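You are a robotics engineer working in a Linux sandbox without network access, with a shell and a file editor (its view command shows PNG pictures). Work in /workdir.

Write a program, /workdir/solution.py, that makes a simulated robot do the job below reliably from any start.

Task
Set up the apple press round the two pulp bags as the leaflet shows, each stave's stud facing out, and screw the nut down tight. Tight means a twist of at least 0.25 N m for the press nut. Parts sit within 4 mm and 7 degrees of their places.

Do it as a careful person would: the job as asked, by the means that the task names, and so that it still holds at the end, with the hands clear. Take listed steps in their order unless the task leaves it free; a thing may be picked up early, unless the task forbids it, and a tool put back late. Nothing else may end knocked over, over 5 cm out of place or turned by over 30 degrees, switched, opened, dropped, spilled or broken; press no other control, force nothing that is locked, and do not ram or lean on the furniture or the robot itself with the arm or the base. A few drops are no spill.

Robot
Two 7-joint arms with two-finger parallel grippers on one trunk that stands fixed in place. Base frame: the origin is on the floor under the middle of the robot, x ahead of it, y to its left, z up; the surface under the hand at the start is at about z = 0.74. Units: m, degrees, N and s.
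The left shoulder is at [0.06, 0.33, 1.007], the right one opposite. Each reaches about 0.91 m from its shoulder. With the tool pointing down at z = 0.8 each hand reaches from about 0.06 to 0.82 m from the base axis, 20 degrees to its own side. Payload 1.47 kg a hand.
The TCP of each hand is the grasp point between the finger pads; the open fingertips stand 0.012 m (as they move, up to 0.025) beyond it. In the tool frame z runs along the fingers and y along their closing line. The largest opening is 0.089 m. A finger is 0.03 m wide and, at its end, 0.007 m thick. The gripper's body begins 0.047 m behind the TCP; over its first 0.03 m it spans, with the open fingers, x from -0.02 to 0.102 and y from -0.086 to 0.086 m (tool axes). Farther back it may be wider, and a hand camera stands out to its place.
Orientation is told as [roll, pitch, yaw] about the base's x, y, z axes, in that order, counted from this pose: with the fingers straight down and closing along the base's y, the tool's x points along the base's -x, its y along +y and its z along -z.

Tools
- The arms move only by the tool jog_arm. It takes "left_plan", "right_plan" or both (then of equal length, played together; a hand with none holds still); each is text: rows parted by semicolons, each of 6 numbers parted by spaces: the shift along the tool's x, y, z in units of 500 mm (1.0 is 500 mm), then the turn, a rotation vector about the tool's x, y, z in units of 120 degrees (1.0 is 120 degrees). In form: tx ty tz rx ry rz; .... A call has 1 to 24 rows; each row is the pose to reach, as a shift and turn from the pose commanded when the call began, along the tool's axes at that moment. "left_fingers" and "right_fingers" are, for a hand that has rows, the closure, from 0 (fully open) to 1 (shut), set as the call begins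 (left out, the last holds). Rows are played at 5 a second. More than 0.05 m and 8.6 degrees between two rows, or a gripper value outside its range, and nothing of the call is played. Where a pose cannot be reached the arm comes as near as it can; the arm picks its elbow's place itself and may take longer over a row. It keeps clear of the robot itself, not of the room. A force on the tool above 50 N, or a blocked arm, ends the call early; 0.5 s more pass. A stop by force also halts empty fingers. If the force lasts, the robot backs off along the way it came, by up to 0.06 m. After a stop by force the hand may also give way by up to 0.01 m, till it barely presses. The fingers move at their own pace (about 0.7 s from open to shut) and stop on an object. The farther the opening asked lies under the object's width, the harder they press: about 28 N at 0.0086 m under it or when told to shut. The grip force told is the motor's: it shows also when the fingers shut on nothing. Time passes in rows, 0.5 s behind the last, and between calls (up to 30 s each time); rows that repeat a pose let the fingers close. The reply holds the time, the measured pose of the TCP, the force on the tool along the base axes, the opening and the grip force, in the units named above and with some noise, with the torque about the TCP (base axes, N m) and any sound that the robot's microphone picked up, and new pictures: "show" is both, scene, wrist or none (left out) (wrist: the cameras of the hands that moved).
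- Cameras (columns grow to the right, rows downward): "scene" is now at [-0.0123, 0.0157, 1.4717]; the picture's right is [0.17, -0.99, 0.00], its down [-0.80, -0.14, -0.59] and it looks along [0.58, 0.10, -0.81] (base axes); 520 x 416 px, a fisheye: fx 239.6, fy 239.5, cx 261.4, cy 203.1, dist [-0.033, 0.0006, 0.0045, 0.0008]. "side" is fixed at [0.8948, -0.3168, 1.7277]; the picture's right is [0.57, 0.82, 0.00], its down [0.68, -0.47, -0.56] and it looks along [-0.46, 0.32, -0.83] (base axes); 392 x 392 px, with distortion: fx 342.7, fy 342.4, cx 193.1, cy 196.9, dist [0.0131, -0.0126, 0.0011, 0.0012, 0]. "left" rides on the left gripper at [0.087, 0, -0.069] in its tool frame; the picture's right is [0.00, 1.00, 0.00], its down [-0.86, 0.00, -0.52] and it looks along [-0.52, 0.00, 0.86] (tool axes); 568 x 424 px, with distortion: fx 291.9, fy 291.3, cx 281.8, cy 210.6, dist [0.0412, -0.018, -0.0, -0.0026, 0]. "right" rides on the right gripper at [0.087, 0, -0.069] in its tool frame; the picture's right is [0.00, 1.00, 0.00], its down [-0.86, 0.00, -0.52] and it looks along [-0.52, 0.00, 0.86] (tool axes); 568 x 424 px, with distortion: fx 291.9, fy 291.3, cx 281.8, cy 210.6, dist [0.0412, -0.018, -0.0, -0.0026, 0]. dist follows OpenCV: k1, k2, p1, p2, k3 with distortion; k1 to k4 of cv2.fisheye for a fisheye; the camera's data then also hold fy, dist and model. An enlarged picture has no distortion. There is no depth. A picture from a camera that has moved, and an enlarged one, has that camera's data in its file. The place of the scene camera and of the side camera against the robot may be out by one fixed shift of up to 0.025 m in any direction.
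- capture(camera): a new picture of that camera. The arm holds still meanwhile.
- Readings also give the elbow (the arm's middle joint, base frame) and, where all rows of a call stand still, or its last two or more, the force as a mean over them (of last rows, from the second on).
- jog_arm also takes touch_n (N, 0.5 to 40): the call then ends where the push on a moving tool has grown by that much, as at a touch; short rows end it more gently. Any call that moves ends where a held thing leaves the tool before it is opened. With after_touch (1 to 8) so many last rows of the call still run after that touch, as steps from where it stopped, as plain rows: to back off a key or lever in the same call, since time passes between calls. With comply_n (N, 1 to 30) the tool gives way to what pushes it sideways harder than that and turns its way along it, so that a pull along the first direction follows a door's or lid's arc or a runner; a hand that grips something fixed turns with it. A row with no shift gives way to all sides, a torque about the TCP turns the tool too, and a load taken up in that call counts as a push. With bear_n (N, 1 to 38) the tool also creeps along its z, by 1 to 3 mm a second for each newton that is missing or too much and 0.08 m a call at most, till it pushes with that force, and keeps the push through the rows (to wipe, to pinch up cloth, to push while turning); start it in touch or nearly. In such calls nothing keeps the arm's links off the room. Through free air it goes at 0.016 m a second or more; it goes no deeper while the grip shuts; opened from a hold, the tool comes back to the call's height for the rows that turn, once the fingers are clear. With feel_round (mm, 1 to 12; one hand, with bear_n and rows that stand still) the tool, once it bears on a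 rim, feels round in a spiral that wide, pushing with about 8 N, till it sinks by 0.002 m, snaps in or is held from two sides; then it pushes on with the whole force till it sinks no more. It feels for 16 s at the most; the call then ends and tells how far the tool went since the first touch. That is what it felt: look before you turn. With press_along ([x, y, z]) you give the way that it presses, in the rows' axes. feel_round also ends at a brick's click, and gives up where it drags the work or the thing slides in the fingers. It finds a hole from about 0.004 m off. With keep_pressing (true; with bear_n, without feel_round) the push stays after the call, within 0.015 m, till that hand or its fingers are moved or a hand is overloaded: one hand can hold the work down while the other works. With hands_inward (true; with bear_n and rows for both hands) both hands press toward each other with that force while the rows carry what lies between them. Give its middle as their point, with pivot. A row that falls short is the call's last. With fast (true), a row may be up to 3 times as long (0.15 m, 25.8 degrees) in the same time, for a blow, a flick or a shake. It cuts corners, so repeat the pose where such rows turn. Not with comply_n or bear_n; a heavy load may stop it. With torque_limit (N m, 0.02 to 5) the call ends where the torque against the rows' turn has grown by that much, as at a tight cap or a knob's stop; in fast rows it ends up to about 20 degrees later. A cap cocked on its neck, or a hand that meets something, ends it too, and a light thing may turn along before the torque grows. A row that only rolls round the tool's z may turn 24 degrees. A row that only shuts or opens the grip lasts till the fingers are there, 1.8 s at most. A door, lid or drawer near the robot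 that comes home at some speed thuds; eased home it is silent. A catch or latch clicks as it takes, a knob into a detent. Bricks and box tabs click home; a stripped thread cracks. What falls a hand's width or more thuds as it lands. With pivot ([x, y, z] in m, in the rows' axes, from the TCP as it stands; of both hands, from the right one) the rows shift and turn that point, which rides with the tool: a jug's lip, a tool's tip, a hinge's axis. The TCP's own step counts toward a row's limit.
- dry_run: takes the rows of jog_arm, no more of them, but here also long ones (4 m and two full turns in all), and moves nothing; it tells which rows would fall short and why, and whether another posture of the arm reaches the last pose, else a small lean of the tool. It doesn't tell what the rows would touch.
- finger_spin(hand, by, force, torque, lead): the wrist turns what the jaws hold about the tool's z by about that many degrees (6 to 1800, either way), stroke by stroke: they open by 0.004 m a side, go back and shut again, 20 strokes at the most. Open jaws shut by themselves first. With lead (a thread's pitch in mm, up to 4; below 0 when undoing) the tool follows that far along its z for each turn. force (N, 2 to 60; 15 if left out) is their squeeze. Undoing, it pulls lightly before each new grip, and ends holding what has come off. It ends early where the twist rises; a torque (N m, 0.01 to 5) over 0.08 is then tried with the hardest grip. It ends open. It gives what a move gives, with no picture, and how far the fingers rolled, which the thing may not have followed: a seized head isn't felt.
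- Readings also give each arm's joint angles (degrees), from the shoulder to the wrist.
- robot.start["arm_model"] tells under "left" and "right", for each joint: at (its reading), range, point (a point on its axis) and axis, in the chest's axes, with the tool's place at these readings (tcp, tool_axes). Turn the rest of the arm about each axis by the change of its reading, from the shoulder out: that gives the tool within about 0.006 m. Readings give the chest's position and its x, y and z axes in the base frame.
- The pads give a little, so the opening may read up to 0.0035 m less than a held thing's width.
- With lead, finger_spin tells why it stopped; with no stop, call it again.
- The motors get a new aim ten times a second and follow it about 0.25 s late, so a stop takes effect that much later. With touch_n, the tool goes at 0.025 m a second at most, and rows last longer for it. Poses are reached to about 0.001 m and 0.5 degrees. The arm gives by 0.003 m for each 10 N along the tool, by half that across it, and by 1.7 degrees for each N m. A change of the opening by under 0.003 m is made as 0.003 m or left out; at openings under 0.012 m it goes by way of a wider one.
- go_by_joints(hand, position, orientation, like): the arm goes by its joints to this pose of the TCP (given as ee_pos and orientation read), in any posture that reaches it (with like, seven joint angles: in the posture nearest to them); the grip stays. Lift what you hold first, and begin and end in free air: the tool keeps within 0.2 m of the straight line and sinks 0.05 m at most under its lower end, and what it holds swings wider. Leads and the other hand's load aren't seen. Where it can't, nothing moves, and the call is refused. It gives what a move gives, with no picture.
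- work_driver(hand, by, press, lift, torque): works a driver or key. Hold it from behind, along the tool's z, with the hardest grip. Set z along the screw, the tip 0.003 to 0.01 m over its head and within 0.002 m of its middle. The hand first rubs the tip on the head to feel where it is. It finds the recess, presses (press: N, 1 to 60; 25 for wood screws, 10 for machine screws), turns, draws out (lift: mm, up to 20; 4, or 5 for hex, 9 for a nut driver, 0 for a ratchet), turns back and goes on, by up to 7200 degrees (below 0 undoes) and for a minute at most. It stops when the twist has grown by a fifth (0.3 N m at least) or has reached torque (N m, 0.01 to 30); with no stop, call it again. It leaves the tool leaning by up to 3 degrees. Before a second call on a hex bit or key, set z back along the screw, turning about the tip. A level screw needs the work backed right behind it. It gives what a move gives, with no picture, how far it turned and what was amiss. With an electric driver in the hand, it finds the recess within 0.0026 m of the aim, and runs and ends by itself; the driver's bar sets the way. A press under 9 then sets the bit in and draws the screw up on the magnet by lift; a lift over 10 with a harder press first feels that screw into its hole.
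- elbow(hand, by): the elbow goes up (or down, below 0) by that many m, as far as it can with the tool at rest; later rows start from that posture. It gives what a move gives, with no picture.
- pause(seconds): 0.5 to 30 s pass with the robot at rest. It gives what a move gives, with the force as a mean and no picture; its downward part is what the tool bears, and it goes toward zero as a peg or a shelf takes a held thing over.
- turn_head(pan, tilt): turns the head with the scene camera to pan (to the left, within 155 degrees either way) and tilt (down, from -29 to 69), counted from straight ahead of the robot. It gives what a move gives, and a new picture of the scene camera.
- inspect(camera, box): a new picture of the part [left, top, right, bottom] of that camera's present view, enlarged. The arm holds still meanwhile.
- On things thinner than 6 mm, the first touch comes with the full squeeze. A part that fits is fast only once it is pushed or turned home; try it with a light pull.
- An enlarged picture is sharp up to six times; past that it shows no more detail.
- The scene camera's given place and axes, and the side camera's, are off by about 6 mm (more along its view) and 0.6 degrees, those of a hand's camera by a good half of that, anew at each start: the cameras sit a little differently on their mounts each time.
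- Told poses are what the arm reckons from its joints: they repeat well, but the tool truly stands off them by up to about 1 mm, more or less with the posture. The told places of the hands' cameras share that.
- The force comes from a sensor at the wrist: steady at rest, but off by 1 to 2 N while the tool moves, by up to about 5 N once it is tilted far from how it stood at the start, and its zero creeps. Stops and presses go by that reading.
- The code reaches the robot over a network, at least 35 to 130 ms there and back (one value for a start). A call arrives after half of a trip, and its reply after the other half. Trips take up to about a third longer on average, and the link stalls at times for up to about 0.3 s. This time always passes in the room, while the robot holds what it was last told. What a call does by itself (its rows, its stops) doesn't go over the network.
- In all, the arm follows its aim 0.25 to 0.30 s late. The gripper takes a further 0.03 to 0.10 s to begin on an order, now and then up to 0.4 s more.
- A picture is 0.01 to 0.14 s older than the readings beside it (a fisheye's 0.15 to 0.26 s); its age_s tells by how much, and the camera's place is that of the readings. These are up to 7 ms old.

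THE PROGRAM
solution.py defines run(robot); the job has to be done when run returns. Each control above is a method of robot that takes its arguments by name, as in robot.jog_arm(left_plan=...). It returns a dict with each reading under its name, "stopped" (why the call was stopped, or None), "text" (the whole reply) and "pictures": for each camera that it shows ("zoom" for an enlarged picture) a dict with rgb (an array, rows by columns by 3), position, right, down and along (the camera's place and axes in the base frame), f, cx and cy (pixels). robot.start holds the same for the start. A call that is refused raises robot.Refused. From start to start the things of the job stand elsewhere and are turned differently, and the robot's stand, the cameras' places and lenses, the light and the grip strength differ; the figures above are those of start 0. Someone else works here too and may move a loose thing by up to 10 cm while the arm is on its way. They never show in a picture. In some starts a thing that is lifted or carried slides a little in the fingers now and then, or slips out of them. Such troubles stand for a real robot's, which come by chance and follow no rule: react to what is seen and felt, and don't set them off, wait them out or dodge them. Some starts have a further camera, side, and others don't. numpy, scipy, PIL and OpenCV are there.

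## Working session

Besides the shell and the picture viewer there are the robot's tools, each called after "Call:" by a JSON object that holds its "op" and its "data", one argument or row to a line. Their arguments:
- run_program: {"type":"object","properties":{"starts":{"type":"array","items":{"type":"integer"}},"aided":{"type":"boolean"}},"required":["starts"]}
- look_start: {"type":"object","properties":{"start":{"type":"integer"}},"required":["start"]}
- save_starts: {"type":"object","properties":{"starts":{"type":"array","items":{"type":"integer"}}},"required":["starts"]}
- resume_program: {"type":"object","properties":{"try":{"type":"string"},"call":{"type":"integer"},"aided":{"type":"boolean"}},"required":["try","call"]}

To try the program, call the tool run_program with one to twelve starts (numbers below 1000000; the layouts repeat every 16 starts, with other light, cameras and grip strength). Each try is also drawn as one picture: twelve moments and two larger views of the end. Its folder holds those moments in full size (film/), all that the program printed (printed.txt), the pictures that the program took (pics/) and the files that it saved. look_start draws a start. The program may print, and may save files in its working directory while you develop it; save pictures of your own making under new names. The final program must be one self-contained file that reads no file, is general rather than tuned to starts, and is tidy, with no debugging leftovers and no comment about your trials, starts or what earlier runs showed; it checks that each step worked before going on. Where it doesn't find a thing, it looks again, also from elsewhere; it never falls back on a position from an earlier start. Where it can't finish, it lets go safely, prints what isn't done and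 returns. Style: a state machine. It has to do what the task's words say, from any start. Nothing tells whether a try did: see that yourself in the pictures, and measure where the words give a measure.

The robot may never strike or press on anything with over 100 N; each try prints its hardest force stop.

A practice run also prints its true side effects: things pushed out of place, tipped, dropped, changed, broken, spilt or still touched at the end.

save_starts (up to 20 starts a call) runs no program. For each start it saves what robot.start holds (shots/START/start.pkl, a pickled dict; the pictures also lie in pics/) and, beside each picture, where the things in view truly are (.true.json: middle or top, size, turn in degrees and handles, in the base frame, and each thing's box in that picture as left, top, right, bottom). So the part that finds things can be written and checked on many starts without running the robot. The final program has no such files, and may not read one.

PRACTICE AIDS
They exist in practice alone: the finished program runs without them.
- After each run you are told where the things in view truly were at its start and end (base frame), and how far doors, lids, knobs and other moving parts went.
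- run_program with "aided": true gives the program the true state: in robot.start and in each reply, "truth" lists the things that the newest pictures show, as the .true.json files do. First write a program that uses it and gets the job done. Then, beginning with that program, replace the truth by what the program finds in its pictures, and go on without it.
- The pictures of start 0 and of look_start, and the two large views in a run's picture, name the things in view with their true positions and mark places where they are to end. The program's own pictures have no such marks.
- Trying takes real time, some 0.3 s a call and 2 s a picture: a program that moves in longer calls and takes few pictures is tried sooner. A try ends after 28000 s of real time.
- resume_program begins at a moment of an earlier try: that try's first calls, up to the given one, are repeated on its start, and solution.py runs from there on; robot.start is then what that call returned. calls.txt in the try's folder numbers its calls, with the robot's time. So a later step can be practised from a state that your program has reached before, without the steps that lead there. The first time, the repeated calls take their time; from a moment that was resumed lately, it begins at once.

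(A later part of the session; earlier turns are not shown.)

```bash
cd /workdir; cat src/i_job.py src/z_run.py
```

```text
# ---------------------------------------------------------------- the job

# Where the left camera looks from and at, counted from the press, and how it is turned; the right one mirrors it.
CLOSE_STATIONS = [((-0.03, 0.10, 0.33), 180), ((0.02, 0.06, 0.36), 70), ((-0.16, -0.04, 0.31), 220)]
WIDE_STATIONS = [((-0.15, 0.12, 0.43), (-0.18, 0.12, 0)), ((-0.04, 0.30, 0.43), (-0.06, 0.30, 0)),
                 ((0.12, 0.16, 0.43), (0.05, 0.18, 0)), ((0.02, 0.24, 0.43), (0.18, 0.16, 0)),
                 ((0.10, 0.50, 0.43), (0.08, 0.42, 0)), ((-0.15, 0.50, 0.43), (-0.18, 0.43, 0))]
SETBACKS_IN_A_ROW, MOST_VISITS = 18, 10
HOOP_WEIGHT, STAVE_SPREAD = 2.6, 1.7 * MM
# A part that stops on top of a leaning stave wipes it upright by so much, counted outwards.
WIPES = {HOOPS: -5 * MM, PLATES: 5 * MM}
TIGHT, MOST_STROKES, NUT_CLEARANCE = 0.45, 24, 72 * MM
SNUG, NUT_GRIP, NUT_DOWN = 0.25, (0, 0, 223 * MM), 196 * MM


class State(enum.Enum):
    """Each state is run by the job's method of that name, which gives the next one."""

    FIND_PRESS = enum.auto()
    CALIBRATE = enum.auto()
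    SURVEY = enum.auto()
    RELOCATE = enum.auto()
    CHOOSE = enum.auto()
    LOOK = enum.auto()
    PICK = enum.auto()
    DRAG = enum.auto()
    CARRY = enum.auto()
    INSPECT = enum.auto()
    HAND_OVER = enum.auto()
    LINE_UP = enum.auto()
    SEAT = enum.auto()
    VERIFY = enum.auto()
    SET_DOWN = enum.auto()
    SCREW = enum.auto()
    REGRIP = enum.auto()
    TIGHTEN = enum.auto()
    CHECK_NUT = enum.auto()
    RECOVER = enum.auto()
    FINISH = enum.auto()
    DONE = enum.auto()


class Job:
    """The state machine. A state that fails raises a Setback, which leads to RECOVER."""

    def __init__(self, robot):
        self.bench = Bench()
        self.arms = left, right = Arm(robot, 'left', self.bench), Arm(robot, 'right', self.bench)
        left.other, right.other = right, left
        self.planner = Planner(self.bench, self.arms)
        self.seats, self.plan, self.unsure_spot, self.doubted, self.idle = [], None, None, None, None
        self.setbacks = self.surveys = self.parts_seen = self.strokes = 0
        self.calibrated = self.relocated = self.tight = False

    def run(self, state=State.FIND_PRESS):
        visits = collections.Counter()
        while state is not State.DONE:
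            state = state if self.setbacks <= SETBACKS_IN_A_ROW else State.FINISH
            stage = state, self.setbacks, self.strokes, sum(len(seats) for _, seats in self.open_steps())
            visits[stage] += 1
            try:
                if visits[stage] > MOST_VISITS:
                    raise Setback('this leads nowhere')
                state = getattr(self, state.name.lower())()
            except Setback as setback:
                print(f'{state.name}: {setback}')
                state, self.setbacks = State.RECOVER, self.setbacks + 1

    @property
    def holder(self):
        return next((arm for arm in self.arms if arm.held), None)

    def open_steps(self):
        """The leaflet's steps that are still to do, each with the seats that are left."""
        filled = [(part.kind, part.seat) for part in self.bench.parts]
        steps = [(kind, [seat for seat in seats if (kind, seat) not in filled]) for kind, seats in STEPS]
        return [(kind, seats) for kind, seats in steps if seats]

    def park(self):
        """Sends both arms home, beginning with one that has a way."""
        with contextlib.suppress(Setback):
            self.arms[0].go_home()
        for arm in self.arms[::-1]:
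            arm.go_home()

    def sidestep(self):
        """A shift of the cameras that differs from each look round to the next."""
        self.surveys += 1
        return turn(Z, 137 * self.surveys)[:3, :3] @ [0.06, 0, -0.03] * (self.surveys > 2)

    def press_views(self, arm, aside=0):
        middle, mirror = self.bench.press.pose[:3, 3], np.array([1, arm.sign, 1])
        arm.ready_to_look()
        return [arm.picture(middle + 0.07 * Z, 0.125) for eye, yaw in CLOSE_STATIONS
                if arm.aim(middle + mirror * np.add(eye, aside), middle + 0.07 * Z, arm.sign * yaw)]

    def wide_views(self, arm, aside):
        middle, mirror = self.bench.press.pose[:3, 3], np.array([1, arm.sign, 1])
        return [arm.picture() for eye, target in WIDE_STATIONS
                if arm.aim(middle + mirror * (eye + aside), middle + mirror * (target + aside * [1, 1, 0]), 180)]

    def near_views(self, spot, aside):
        arm = self.arms[int(spot[1] < self.bench.press.pose[1, 3])]
        arm.ready_to_look()
        spot = np.array([*spot[:2], TABLE + 0.02])
        return [arm.picture() for offset in level(circle(0.11, 3, 180), 0.36)
                if arm.aim(spot + offset * [1, arm.sign, 1] + aside, spot, 180)]

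    def search(self, views, middle, reach):
        self.bench.survey(views, middle[:2] - reach, middle[:2] + reach)

    # ------------------------------------------------------------ finding things

    def find_press(self):
        self.park()
        aside, views = self.sidestep(), []
        for arm in self.arms:
            arm.ready_to_look()
            if not arm.aim(aside + [0.40, arm.sign * 0.28, 1.2], aside * [2, 3, 0] + [0.52, arm.sign * 0.03, TABLE], 180):
                raise Setback(f'the {arm.side} arm cannot look over the bench')
            views.append(arm.picture())
            arm.camera.learn_colours(views[-1:])
        self.bench.find_press(views)
        return State.CALIBRATE

    def calibrate(self):
        """Measures the press and the cameras' mounts from many sides, and finds all the other things."""
        middle, aside, close, wide = self.bench.press.pose[:3, 3], self.sidestep(), [], []
        for arm in self.arms[::-1]:
            close += self.press_views(arm, aside * [0.5, 0.5, -0.5])
            wide += self.wide_views(arm, aside)
        self.bench.press.pose, quality = calibrate(self.bench.press.pose, close + wide)
        if quality < 0.7 - 0.04 * self.setbacks:
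            raise Setback('the pictures of the press base do not agree')
        for arm in self.arms:
            arm.camera.learn_colours([view for view in wide if view.camera is arm.camera])
        self.search(wide, middle + 0.03 * X, [0.38, 0.7])
        self.calibrated, self.parts_seen = True, len(self.bench.parts)
        return State.CHOOSE

    def survey(self):
        """Looks round the spot that is in doubt; over the whole bench if there is none or that doesn't help."""
        spot, self.unsure_spot, aside = self.unsure_spot, None, self.sidestep()
        if spot is not None:
            self.search(self.near_views(spot, aside / 2), spot, 0.24)
            return State.SURVEY if len(self.bench.parts) < self.parts_seen else State.CHOOSE
        close, wide = [], []
        for arm in self.arms:
            close += self.press_views(arm)
            wide += self.wide_views(arm, aside)
        self.bench.find_press(close)
        self.search(wide, self.bench.press.pose[:3, 3] + 0.03 * X, [0.38, 0.7])
        self.parts_seen = len(self.bench.parts)
        return State.CHOOSE

    def relocate(self):
        """Finds the press again with the free hand's camera."""
        self.plan, self.relocated = None, True
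        self.bench.find_press(self.press_views(self.holder.other))
        return State.CARRY

    # ------------------------------------------------------------ taking a part

    def choose(self):
        """Plans to take a part for the next step; else to draw one clear, or to lay aside what is next to one."""
        kind, self.seats = next(iter(self.open_steps()), (NUTS, []))
        parts = self.bench.strays()[:1] or (self.bench.loose(kind) if self.seats else self.bench.of(NUTS))
        if parts and parts[0].kind is not kind:
            kind, self.seats = parts[0].kind, []
        if not parts:
            raise Setback(f'no {kind.name} is in sight')
        self.plan = self.planner.pick(parts, self.seats)[1] or self.planner.drag(parts, self.seats)[1]
        if not self.plan:
            self.plan, self.seats = self.planner.pick(self.bench.neighbours(parts), [])[1], []
        if not self.plan:
            raise Setback(f'no {kind.name} can be reached')
        return State.LOOK

    def look(self):
        """Measures the chosen part from above it."""
        arm, part, tool, posture, way, opening = self.plan[:6]
        arm.other.go_home()
        if arm.opening > opening + 3 * MM:
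            arm.fingers(opening)
        arm.travel(way[:1], postures=[posture])
        before, view = part.pose, arm.picture(part.middle, part.shape.radius + 0.035)
        if not self.bench.refit(part, [view], MARGINS[-1]):
            raise Setback(f'the {part.kind.name} is not where it was')
        distance, angle = apart(part.pose @ inverse(before) @ tool, tool)
        if distance > 12 * MM or angle > 12:
            return State.CHOOSE
        if isinstance(self.plan, Drag):
            return State.DRAG
        posture = arm.trace([tool], arm.joints)
        found = posture is not None and self.planner.approach(arm, part, self.plan.grasp, posture)
        if not found:
            raise Setback(f'the {part.kind.name} has less room than it seemed')
        self.plan = found[1]
        return State.PICK

    def pick(self):
        arm, part, _, _, way, opening, grasp = self.plan
        if arm.ease_in(way, opening) > 2.5 * MM:
            raise Setback(f'the fingers met something on their way to the {part.kind.name}')
        self.bench.vacated.append(part.middle[:2])
        part.pose, self.idle = part.pose @ grasp.roll, arm.wrench
        arm.grip(part, grasp.width)
        if part.seat is not None:
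            return State.SCREW
        arm.leave()
        return State.CARRY

    def drag(self):
        arm, part, tool, _, way, opening, by = self.plan
        arm.ease_in(way, opening)
        if not arm.feel(raised(tool, -0.01), 3, 2 * MM):
            raise Setback(f'the fingers found no {part.kind.name} to draw')
        arm.play([arm.tool, *line(arm.tool, shift(by) @ arm.tool, 5 * MM)], bear_n=6)
        part.pose = shift(by) @ part.pose
        arm.leave()
        self.unsure_spot, self.setbacks = part.middle, self.setbacks + 1
        return State.SURVEY

    # ------------------------------------------------------------ bringing it to its seat

    def carry(self):
        """Decides how the part in hand gets to a seat."""
        arm, self.plan = self.holder, None
        part = arm.held
        if self.seats:
            self.plan = self.planner.seating(arm, part.kind, arm.hold, arm.width, self.seats, part)[1]
            if self.plan:
                return State.INSPECT if part.kind is STAVES and not part.stud_seen else State.LINE_UP
        if self.seats and part.kind is STAVES:
            self.plan = self.planner.hand_over(arm, self.seats)[1]
        return State.HAND_OVER if self.plan else State.SET_DOWN

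    def check_stave(self, view):
        """Measures the stave in hand and looks for its stud; tells whether that is where it was taken to be."""
        arm = self.holder
        arm.measure_load(view)
        before = arm.held.pose
        find_stud(arm.held, [view], [arm.body], resting=False)
        arm.take(arm.held, arm.width)
        return apart(before, arm.held.pose)[1] < 90

    def inspect(self):
        """Shows the other camera the face of the stave that is likeliest to have the stud."""
        arm, self.plan = self.holder, None
        stave, other = arm.held, arm.other
        other.go_home()
        spots = self.planner.meeting_spots(other)
        facing = [2 * (1 - unit(other.chain.points[1] + 0.3 * X - T[:3, 3]) @ T[:3, 0]) for T in spots]
        arm.travel([T @ inverse(arm.hold) for T in spots], facing + np.sin(np.arange(len(spots)) * self.setbacks))
        sights = unit([(1, y, z) for y in (0, 0.6, -0.6) for z in (0.6, 0, -0.6)]) @ stave.pose[:3, :3].T
        studs = place(inverse(arm.tool) @ stave.pose, [STUD, STUD * [1, 1, -1]])
        hidden = [arm.body[0].hides(place(inverse(arm.tool), stave.middle + 0.2 * sight), studs) @ [3, 0.5]
                  for sight in sights]
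        other.look(stave.middle, sights, 0.2, np.array(hidden))
        self.check_stave(other.picture(stave.middle, 0.07))
        if not stave.stud_seen:
            raise Setback('the stud was not on the side that was looked at')
        return State.CARRY

    def hand_over(self):
        giver, stave, tool, posture, grasp, taker_posture = self.plan
        taker, opening = giver.other, grasp.width + 2 * PASSING_SLACK
        if not giver.is_at(tool):
            taker.go_home()
            giver.travel([tool], postures=[posture])
        if abs(taker.opening - opening) > 0.03:
            taker.fingers(opening)
        stand_off = backed(stave.pose @ grasp.pose, STAND_OFF)
        taker.travel([stand_off], postures=[taker.trace([stand_off], taker_posture)])
        if not self.check_stave(taker.picture(stave.middle, 0.07)):
            return State.CARRY
        if not stave.stud_seen:
            return State.INSPECT
        tool = stave.pose @ grasp.pose
        if not can_pass(inverse(giver.hold), giver.width, grasp) or apart(backed(tool, STAND_OFF), stand_off)[0] > 0.02:
            raise Setback('the stave has slid in the fingers')
        if taker.ease_in([backed(tool, STAND_OFF / 2), tool], opening) > 2.5 * MM:
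            raise Setback('the fingers met something on their way to the stave')
        taker.grip(stave, grasp.width)
        giver.fingers(giver.width + 2 * PASSING_SLACK)
        giver.move(backed(giver.tool, STAND_OFF))
        return State.CARRY

    def side_view(self, arm):
        """The other camera's view of the press and the load over it, shifted to show the press where it is."""
        other, target = arm.other, arm.held.middle - 0.04 * Z
        sights = np.vstack([level(circle(1, 12, heading(arm.tool)), height) for height in (0.7, 1.2)])
        other.look(target, sights, 0.27, 4 * abs(sights @ arm.tool[:3, 0]) + 2 * (sights @ arm.tool[:3, 0] < -0.1))
        view = other.picture(target, 0.11)
        if (shown := self.bench.press_as_shown(view, [arm.body])) is not None:
            view.tool = self.bench.press.pose @ inverse(shown) @ view.tool
        return view

    def line_up(self):
        """Brings the part over its seat, and measures both in one picture."""
        arm, part, _, posture, _, _, T = self.plan
        kind = part.kind
        arm.other.go_home()
        over = self.bench.press.pose @ T @ shift(kind.entry) @ inverse(arm.hold)
        arm.travel([over], postures=[arm.trace([over], posture)])
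        view = arm.picture((part.middle + place(self.bench.press.pose @ T, kind.shape.middle)) / 2,
                           max(kind.shape.radius + 0.04, 0.085))
        before, fit = part.pose, arm.measure_load(view)
        if (press := self.bench.press_as_shown(view)) is not None:
            self.bench.move_press(press)
        elif not self.relocated:
            return State.RELOCATE
        if kind is HOOPS:
            arm.measure_load(view, self.side_view(arm))
        if kind is STAVES and part is not self.doubted and has_slid(before, fit, view):
            self.doubted, part.stud_seen = part, False
            return State.INSPECT
        tool = raised(self.bench.press.pose @ T @ inverse(arm.hold), kind.drop)
        if Mover(arm.width, self.bench.bodies(part)).room(tool, MM) < 0:
            raise Setback(f'the {kind.name} has slid too far in the fingers')
        return State.SEAT

    def lower(self, goal):
        """Lowers the part in hand by feel; tells whether it has come to rest."""
        arm = self.holder
        tool = goal @ inverse(arm.hold)
        if arm.held.kind is HOOPS:
            return arm.settle(goal, HOOP_WEIGHT)
        if arm.held.kind is STAVES:
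            # The studs reach only just under the hoop, so each stave is stood against its socket's outer wall.
            outer = shift(STAVE_SPREAD * goal[:3, 0]) @ tool
            return arm.feel(raised(outer, -5 * MM), 5, 4 * MM, [raised(tool, 9 * MM), raised(outer, 5 * MM)])
        return arm.feel(raised(tool, -5 * MM), 5, 4 * MM)

    def seat(self):
        """Lowers the part into its seat, feeling round for a hole where it stops short, and lets go of it."""
        arm, part, _, _, opening, seat, T = self.plan
        kind, goal = part.kind, self.bench.press.pose @ T
        arm.move(raised(goal @ inverse(arm.hold), kind.entry[2]), speed=0.08)
        self.idle, self.relocated = arm.wrench, False
        at_rest = self.lower(goal)
        if kind in (STAVES, BRIDGES, WASHERS) and (part.pose - goal)[2, 3] > kind.leeway:
            arm.play([arm.tool] * 2, bear_n=8, feel_round=3)
            note('   round', mm(inverse(goal) @ part.pose), arm.wrench)
            if kind is STAVES and (part.pose - goal)[2, 3] < kind.leeway:
                at_rest = self.lower(part.pose)
        height = (part.pose - goal)[2, 3]
        if kind in WIPES and height > 15 * MM:
            arm.wipe(self.idle, goal[:3, 3], WIPES[kind])
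        if not at_rest or height > kind.leeway:
            arm.move(raised(arm.tool, kind.entry[2] - height), speed=0.08)
            part.stud_seen = False
            raise Setback(f'the {kind.name} stopped {height / MM:.0f} mm over its seat')
        part.seat = seat
        if kind is NUTS:
            return State.SCREW
        arm.release(opening)
        part.pose = goal
        arm.leave()
        return State.VERIFY

    def verify(self):
        """Checks that the part has stayed in its seat."""
        arm, part = self.plan[:2]
        goal, views = part.pose, [arm.picture(part.middle, part.shape.radius + 0.02)]
        if not self.bench.is_seated(part, goal, views):
            for sight in level(circle(0.35, 2, 90), 1):
                arm.look(part.middle, [sight], 0.26)
                views.append(arm.picture(part.middle, part.shape.radius + 0.03))
            if not self.bench.is_seated(part, goal, views):
                part.seat = None
                raise Setback(f'the {part.kind.name} does not sit right')
        if part.kind is STAVES and stud_mark(goal, views, self.bench.bodies(part)) < BRASS:
            part.seat, part.stud_seen = None, False
            find_stud(part, views, self.bench.bodies(part))
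            raise Setback('the stave does not have its stud out')
        self.plan, self.setbacks = None, 0
        return State.CHOOSE

    def set_down(self):
        """Lays the part in hand on a free spot."""
        arm = self.holder
        self.setbacks += 1
        self.plan = self.planner.clearing(arm, self.seats)[1]
        if not self.plan:
            raise Setback(f'there is no free spot for the {arm.held.kind.name}')
        _, part, tool, posture, opening = self.plan[:5]
        arm.other.go_home()
        arm.travel([raised(tool, 0.03)], postures=[arm.trace([raised(tool, 0.03)], posture)])
        arm.feel(raised(tool, -0.02), 4)
        arm.release(opening)
        arm.leave()
        self.plan, self.unsure_spot = None, part.middle
        return State.SURVEY

    # ------------------------------------------------------------ screwing the nut down

    def screw(self):
        """Turns the nut by half a turn about the spindle; in small steps from where the twist rises."""
        arm, press, start = self.holder, self.bench.press.pose, self.holder.tool
        rows = [press @ turn(Z, -angle) @ inverse(press) @ start for angle in np.linspace(0, 180, 24)[1:]]
        if arm.play(rows, bear_n=3, torque_limit=SNUG) or (arm.wrench - self.idle)[5] > SNUG / 2:
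            note('   snug', -heading(arm.tool @ inverse(start)), arm.tool[:3, 3] / MM, arm.wrench, arm.opening / MM)
            return State.TIGHTEN
        note('   stroke', (arm.held.pose[2, 3] - TABLE) / MM, arm.tool[:3, 3] / MM, arm.wrench, arm.opening / MM)
        self.bench.move_press(shift(*(arm.tool - rows[-1])[:2, 3] / 2, 0) @ press)
        return State.REGRIP

    def tighten(self):
        """Turns the nut on in small steps, reading the twist at rest."""
        arm = self.holder
        for _ in range(12):
            twist = (arm.nudge(arm.tool @ turn(Z, 6)) - self.idle)[5]
            note('   creep', heading(arm.tool), arm.tool[:3, 3] / MM, arm.wrench, arm.opening / MM, twist)
            if twist > TIGHT:
                return State.CHECK_NUT
        return State.REGRIP

    def regrip(self):
        """Opens the fingers clear of the nut's wings, goes back by half a turn and takes it again."""
        arm, nut = self.holder, self.holder.held
        self.strokes += 1
        if self.strokes > MOST_STROKES:
            return State.FINISH
        arm.release(NUT_CLEARANCE)
        upright = frame(place(self.bench.press.pose, NUT_GRIP), arm.tool[:3, 1], -Z)
        arm.play([arm.tool @ inverse(T) for T in STROKE[1:]])
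        arm.move(upright @ inverse(STROKE[-1]))
        self.idle = arm.wrench
        arm.grip(nut, arm.width)
        return State.SCREW

    def check_nut(self):
        """Lets go of the nut, and sees whether it has come down on to the washer."""
        arm, nut = self.holder, self.holder.held
        arm.release(NUT_CLEARANCE)
        arm.leave()
        views = [arm.picture(nut.middle, 0.05)]
        fits = [Fit(NUT, raised(nut.pose, by * MM) @ T, views, spread(1, 1, 4, 1, 1, 10), blockers=self.bench.bodies(nut))
                for by in (0, 5, 10) for T in turns(20, 180)]
        nut.pose = favouring(fits[0], fits[1:], 0.05).pose
        note('   nut at', (nut.pose[2, 3] - TABLE) / MM, max(f.quality for f in fits))
        if nut.pose[2, 3] > TABLE + NUT_DOWN:
            raise Setback('the nut is stiff before it is down')
        self.tight = True
        return State.FINISH

    # ------------------------------------------------------------ after a setback, and at the end

    def recover(self):
        """Gets both hands into free air, and goes on with what is held or with a fresh look."""
        if self.plan:
            self.planner.failed.append(self.plan.tool)
            self.plan, self.unsure_spot = None, self.plan.part.middle
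        self.arms[0].call('pause', seconds=0.5)
        if self.holder and self.holder.held.seat is not None:
            self.holder.release(NUT_CLEARANCE)
        for arm in sorted(self.arms, key=lambda arm: arm.held is not None):
            arm.leave()
        if self.holder or self.setbacks % 3 == 0:
            self.unsure_spot = None
        if self.holder:
            return State.SET_DOWN if self.setbacks % 5 == 0 else State.CARRY
        return State.SURVEY if self.calibrated else State.FIND_PRESS

    def finish(self):
        """Lets go of what is held, gets the hands clear, and tells what isn't done."""
        self.seats = []
        with contextlib.suppress(Setback):
            if self.holder and self.holder.held.seat is not None:
                self.holder.release(NUT_CLEARANCE)
            if self.holder:
                self.set_down()
        with contextlib.suppress(Setback):
            if arm := self.holder:
                arm.feel(raised(arm.tool, TABLE - arm.tool[2, 3]), 4)
                arm.release(arm.width + 0.01)
        for step in (*(arm.leave for arm in self.arms), self.park):
            with contextlib.suppress(Setback):
                step()
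        left = [f'{len(seats)} x {kind.name} not set' for kind, seats in self.open_steps()]
        left += [] if self.tight else ['nut not tight']
        print('Not done: ' + ', '.join(left) + '.' if left else 'The press is set up and the nut is tight.')
        return State.DONE


def run(robot):
    Job(robot).run()
```

```bash
cd /workdir; cat dev/snap.py; cat dev/dev_run.py; cat dev/build.py; ls tmp/*.py | head -30; cat tmp/runs.txt | tr '\n' ' '
```

```text
"""helpers to look into a snapshot: job=snap('tmp/mock/16',66,'seat')"""
import sys,os; sys.path.insert(0,'/workdir/dev')
exec(compile(open('/workdir/dev/lib.py').read(),'/workdir/dev/lib.py','exec'))
exec(compile(open('/workdir/dev/dev_run.py').read(),'/workdir/dev/dev_run.py','exec'))
def note(*a): print(*[round(float(x),3) if isinstance(x,(float,np.floating)) else x for x in a])
def folder(d): return d if os.path.isdir(d) else glob.glob(f'/workdir/runs/{d}*')[0]
def trace(d): return pickle.load(open(folder(d)+'/trace.pkl','rb'))
def snap(d,n,name=None):
    sn=[x for x in trace(d)['snaps'] if x[0]==n and name in (None,x[1])][0]
    return thaw(sn[2],None)
from tools import pic_files
@functools.cache
def _tr(d): return trace(d)
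def readings(d,n):
    R=_tr(d)['replies']
    while 'left_opening' not in R[n][2]: n-=1
    return R[n][2]
def view(d,n,job):
    kw=_tr(d)['replies'][n][1]; r=readings(d,n); arm=job.arms[kw['camera']=='right']
    return View(load(pic_files(folder(d))[n]),arm.camera,tool_of(r,arm.side),r[arm.side+'_opening'])
def over(v,items,k=2,r=1.,blockers=()):
    im=cv2.resize(v.rgb,None,fx=k,fy=k,interpolation=cv2.INTER_CUBIC)
    for i,(sh,T) in enumerate(items): draw(im,v,sh,T,[(0,255,255),(0,255,0),(255,0,255)][i%3],k,blockers,r)
    return im


# ---- development harness (not part of the final program)
import base64, io, pickle, time, traceback, zlib
np.set_printoptions(precision=2, suppress=True, linewidth=220)
RESUME = None
STOP_AFTER = None
LOG = []


class Tap:
    def __init__(self, robot, n=0):
        self.robot, self.n, self.t, self.replies = robot, n, robot.start['t'], {}
        self.start, self.Refused = robot.start, robot.Refused

    def __getattr__(self, name):
        def call(**kw):
            try:
                r = getattr(self.robot, name)(**kw)
            except self.Refused as e:
                note('   REFUSED', name, e); self.replies.setdefault(('refused', self.n), []).append((name, str(e), kw)); raise
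            self.n += 1; self.t = r.get('t', self.t)
            self.replies[self.n] = (name, kw, {k: v for k, v in r.items() if k != 'pictures'}, list(r.get('pictures') or {}))
            if r.get('stopped'): note('   stop', self.n, r['stopped'][:150])
            if 'sound' in r.get('text', '') or 'heard' in r.get('text', ''): note('   SOUND', self.n, [l for l in r['text'].splitlines() if 'sound' in l or 'heard' in l])
            return r
        return call


def note(*a):
    line = ' '.join(str(round(float(x), 3)) if isinstance(x, (float, np.floating)) else str(x) for x in a)
    LOG.append(line)
    with open('log.txt', 'a') as f: f.write(line + '\n')


def mm(T):
    x = untwist(T); return np.r_[x[:3] * 1000, np.degrees(x[3:])].round(1)


def _truth(arm):
    t = arm.robot.replies[arm.robot.n][2].get('truth') or []
    h = [x for x in t if 'hoop' in x['name']]; s = [x for x in t if x['name'] == 'stave']
    if not h or len(s) < 10: return ''
    c = np.array([x['centre'] for x in s])[:, :2] * 1000; m = c.mean(0)
    o = np.argsort(np.degrees(np.arctan2(*(c - m).T[::-1])) % 360)
    return f"{(np.array(h[0]['centre']) * 1000).round()} {h[0]['tilt']} {''.join(str(s[i]['tilt']) for i in o)} r {np.linalg.norm(c - m, axis=1).mean():.2f}"


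def _statics():
    out = {}
    for k in KINDS:
        out[id(k)] = ('kind', k.name); out[id(k.shape)] = ('shape', k.name)
        for i, g in enumerate(k.grasps): out[id(g)] = ('grasp', k.name, i)
    return out


def freeze(job):
    st = _statics()
    class P(pickle.Pickler):
        def persistent_id(self, o):
            if o is job.arms[0].robot: return ('robot',)
            if isinstance(o, type) and globals().get(o.__name__) is o: return ('class', o.__name__)
            return st.get(id(o))
    f = io.BytesIO(); P(f).dump(job); return zlib.compress(f.getvalue())


def thaw(data, robot):
    kinds = {k.name: k for k in KINDS}
    class U(pickle.Unpickler):
        def persistent_load(self, p):
            if p[0] == 'robot': return robot
            if p[0] == 'class': return globals()[p[1]]
            k = kinds[p[1]]
            return k if p[0] == 'kind' else k.shape if p[0] == 'shape' else k.grasps[min(p[2], len(k.grasps) - 1)]
    job = U(io.BytesIO(zlib.decompress(data))).load()
    for a in job.arms:
        if 'force' in a.__dict__: a.wrench = np.append(a.force, a.moment); job.idle = np.r_[0, 0, 0, 0, 0, job.idle_twist]
    return job


def tell_plan(p):
    if p is None: return ''
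    s = f'{type(p).__name__} {p.arm.side[0]} {p.part.kind.name} at {(p.part.middle*1000).round().astype(int)} tip {(place(inverse(p.part.pose), p.tool[:3,3])*1000).round().astype(int) if type(p).__name__ in ("Pick","Drag") else (p.tool[:3,3]*1000).round().astype(int)} z {p.tool[:3,2]}'
    for k in ('opening', 'seat', 'by'):
        if hasattr(p, k): s += f' {k} {np.round(getattr(p, k), 3) if getattr(p, k) is not None else None}'
    if hasattr(p, 'way'): s += f' way {len(p.way)}'
    return s


SNAPS, FITS = [], []


def _wrap_state(name):
    inner = getattr(Job, name)
    def state(self):
        tap = self.arms[0].robot
        SNAPS.append((tap.n, name, freeze(self)))
        note(f'[{tap.n} t={tap.t:.0f} cpu={time.process_time():.0f}]', name.upper(), tell_plan(self.plan) if name in ('look', 'hand_over', 'line_up') else '')
        if STOP_AFTER and STOP_AFTER(self, name): return State.DONE
        try:
            return inner(self)
        except Setback as e:
            note('   SETBACK', e); raise
    setattr(Job, name, state)


for _s in State:
    if _s is not State.DONE: _wrap_state(_s.name.lower())


def _wrap(owner, name, tell):
    inner = owner[name] if isinstance(owner, dict) else getattr(owner, name)
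    def f(*a, **k):
        first = len(FITS); before = tell(*a) if tell else None
        try:
            r = inner(*a, **k)
        except Setback:
            r = 'setback'; raise
        finally:
            best = max(FITS[first:], key=lambda f: f.merit, default=None)
            if before: before(locals().get('r'), best)
            del FITS[first:]
        return r
    owner.__setitem__(name, f) if isinstance(owner, dict) else setattr(owner, name, f)


_fit_init = Fit.__init__
def _fit(self, *a, **k):
    _fit_init(self, *a, **k); FITS.append(self)
Fit.__init__ = _fit


def _moved(label, part):
    T = part.pose
    return lambda r, f: note('  ', label, part.kind.name, r if isinstance(r, (bool, np.bool_, str)) else '', *(('q', f.quality, 'c', f.cover, 'n', f.count, mm(inverse(T) @ f.pose)) if f else ()))


def _parts(b):
    def tell(r, f):
        note('   found', ' '.join(f'{k.name[:5]}:{len(b.of(k))}' for k in KINDS), 'MISSING ' + ','.join(k.name for k in KINDS if b.missing(k)) if any(map(b.missing, KINDS)) else '')
    return tell


_wrap(Bench, 'refit', lambda b, p, v, m: _moved('refit', p) if len(v) == 1 else (lambda r, f, m=_moved('refit', p): r or m(r, f)))
_wrap(Bench, 'press_as_shown', lambda b, *a: _moved('press', b.press))
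_wrap(Bench, 'is_seated', lambda b, p, *a: _moved('seated', p))
_wrap(Bench, 'survey', lambda b, *a: _parts(b))
_wrap(Arm, 'measure_load', lambda a, *v: _moved('load', a.held))
_wrap(Arm, 'grip', lambda a, p, w: lambda r, f: note('   grip', a.opening * 1000, a.wrench[:3], a.other.wrench[:3]))
_wrap(Arm, 'feel', lambda a, g, *k: lambda r, f: note('   feel', r, mm(inverse(g) @ a.tool), a.wrench))
_wrap(Arm, 'ease_in', lambda a, w, o: lambda r, f: note('   ease', mm(inverse(w[-1]) @ a.tool), a.wrench[:3]))
_wrap(globals(), 'calibrate', lambda p, v: lambda r, f: note('   calibrate', r[1], r[0][:3, 3] * 1000, heading(r[0]), *[mm(inverse(c.told) @ c.mount) for c in dict.fromkeys(w.camera for w in v)]))
_wrap(globals(), 'find_stud', lambda s, v, b: (lambda r, f, T=s.pose: note('   stud', s.stud_seen, 'flip', round(apart(T, s.pose)[1]), np.array([stud_mark(s.pose @ t, v, b) for t in STAVE_TWINS]))) if len(v) == 1 else None)


def run(robot):
    if RESUME:
        n, name, data = pickle.loads(base64.b85decode(RESUME))
        tap = Tap(robot, n); job = thaw(data, tap); state = State[name.upper()]
    else:
        tap = Tap(robot); job = Job(tap); state = State.FIND_PRESS
    try:
        job.run(state)
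    except Exception:
        note(traceback.format_exc()); print(traceback.format_exc()[-1200:])
    finally:
        note('END', tap.n, tap.t, time.process_time())
        SNAPS.append((tap.n, 'finish', freeze(job)))
        pickle.dump(dict(snaps=SNAPS, replies=tap.replies), open('trace.pkl', 'wb'))
    return job
"""build.py [final] [exp.py] [resume=RUN:CALL[:state]]: joins src parts into solution.py"""
import sys,glob,pickle,base64
parts=sorted(glob.glob('/workdir/src/[a-y]_*.py'))
parts+=['/workdir/src/z_run.py'] if 'final' in sys.argv else ['/workdir/dev/dev_run.py']+[a for a in sys.argv[1:] if a.endswith('.py')]
s=''.join(open(f).read() for f in parts)
for a in sys.argv[1:]:
    if a.startswith('resume='):
        run,n,*name=a[7:].split(':')
        snaps=pickle.load(open(glob.glob(f'/workdir/runs/{run}*/trace.pkl')[0],'rb'))['snaps']
        snap=[x for x in snaps if x[0]==int(n)]
        snap=([x for x in snap if name and x[1]==name[0]] or snap)[0]
        snap=(snap[0],name[0] if name else snap[1],snap[2]); print('resume at',snap[:2])
        s=s.replace('RESUME = None','RESUME = %r'%base64.b85encode(pickle.dumps(snap)))
compile(s,'solution.py','exec')
open('/workdir/solution.py','w').write(s); print(len(s.splitlines()),'lines')
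tmp/all.py
tmp/ba.py
tmp/cal.py
tmp/col.py
tmp/d1.py
tmp/d2.py
tmp/d3.py
tmp/d4.py
tmp/d5.py
tmp/d6.py
tmp/d7.py
tmp/e.py
tmp/e1.py
tmp/e2.py
tmp/e3.py
tmp/e4.py
tmp/e5.py
tmp/e6.py
tmp/f1.py
tmp/f2.py
tmp/f3.py
tmp/h1.py
tmp/h2.py
tmp/h3.py
tmp/h4.py
tmp/h5.py
tmp/l1.py
tmp/l2.py
tmp/l3.py
tmp/lab.py
033_start208 033_start210 033_start211 033_start212 033_start214 033_start215 034_start209 034_start216 034_start217 034_start218 034_start219 034_start220 034_start221 034_start223 034_start226 034_start230 
```

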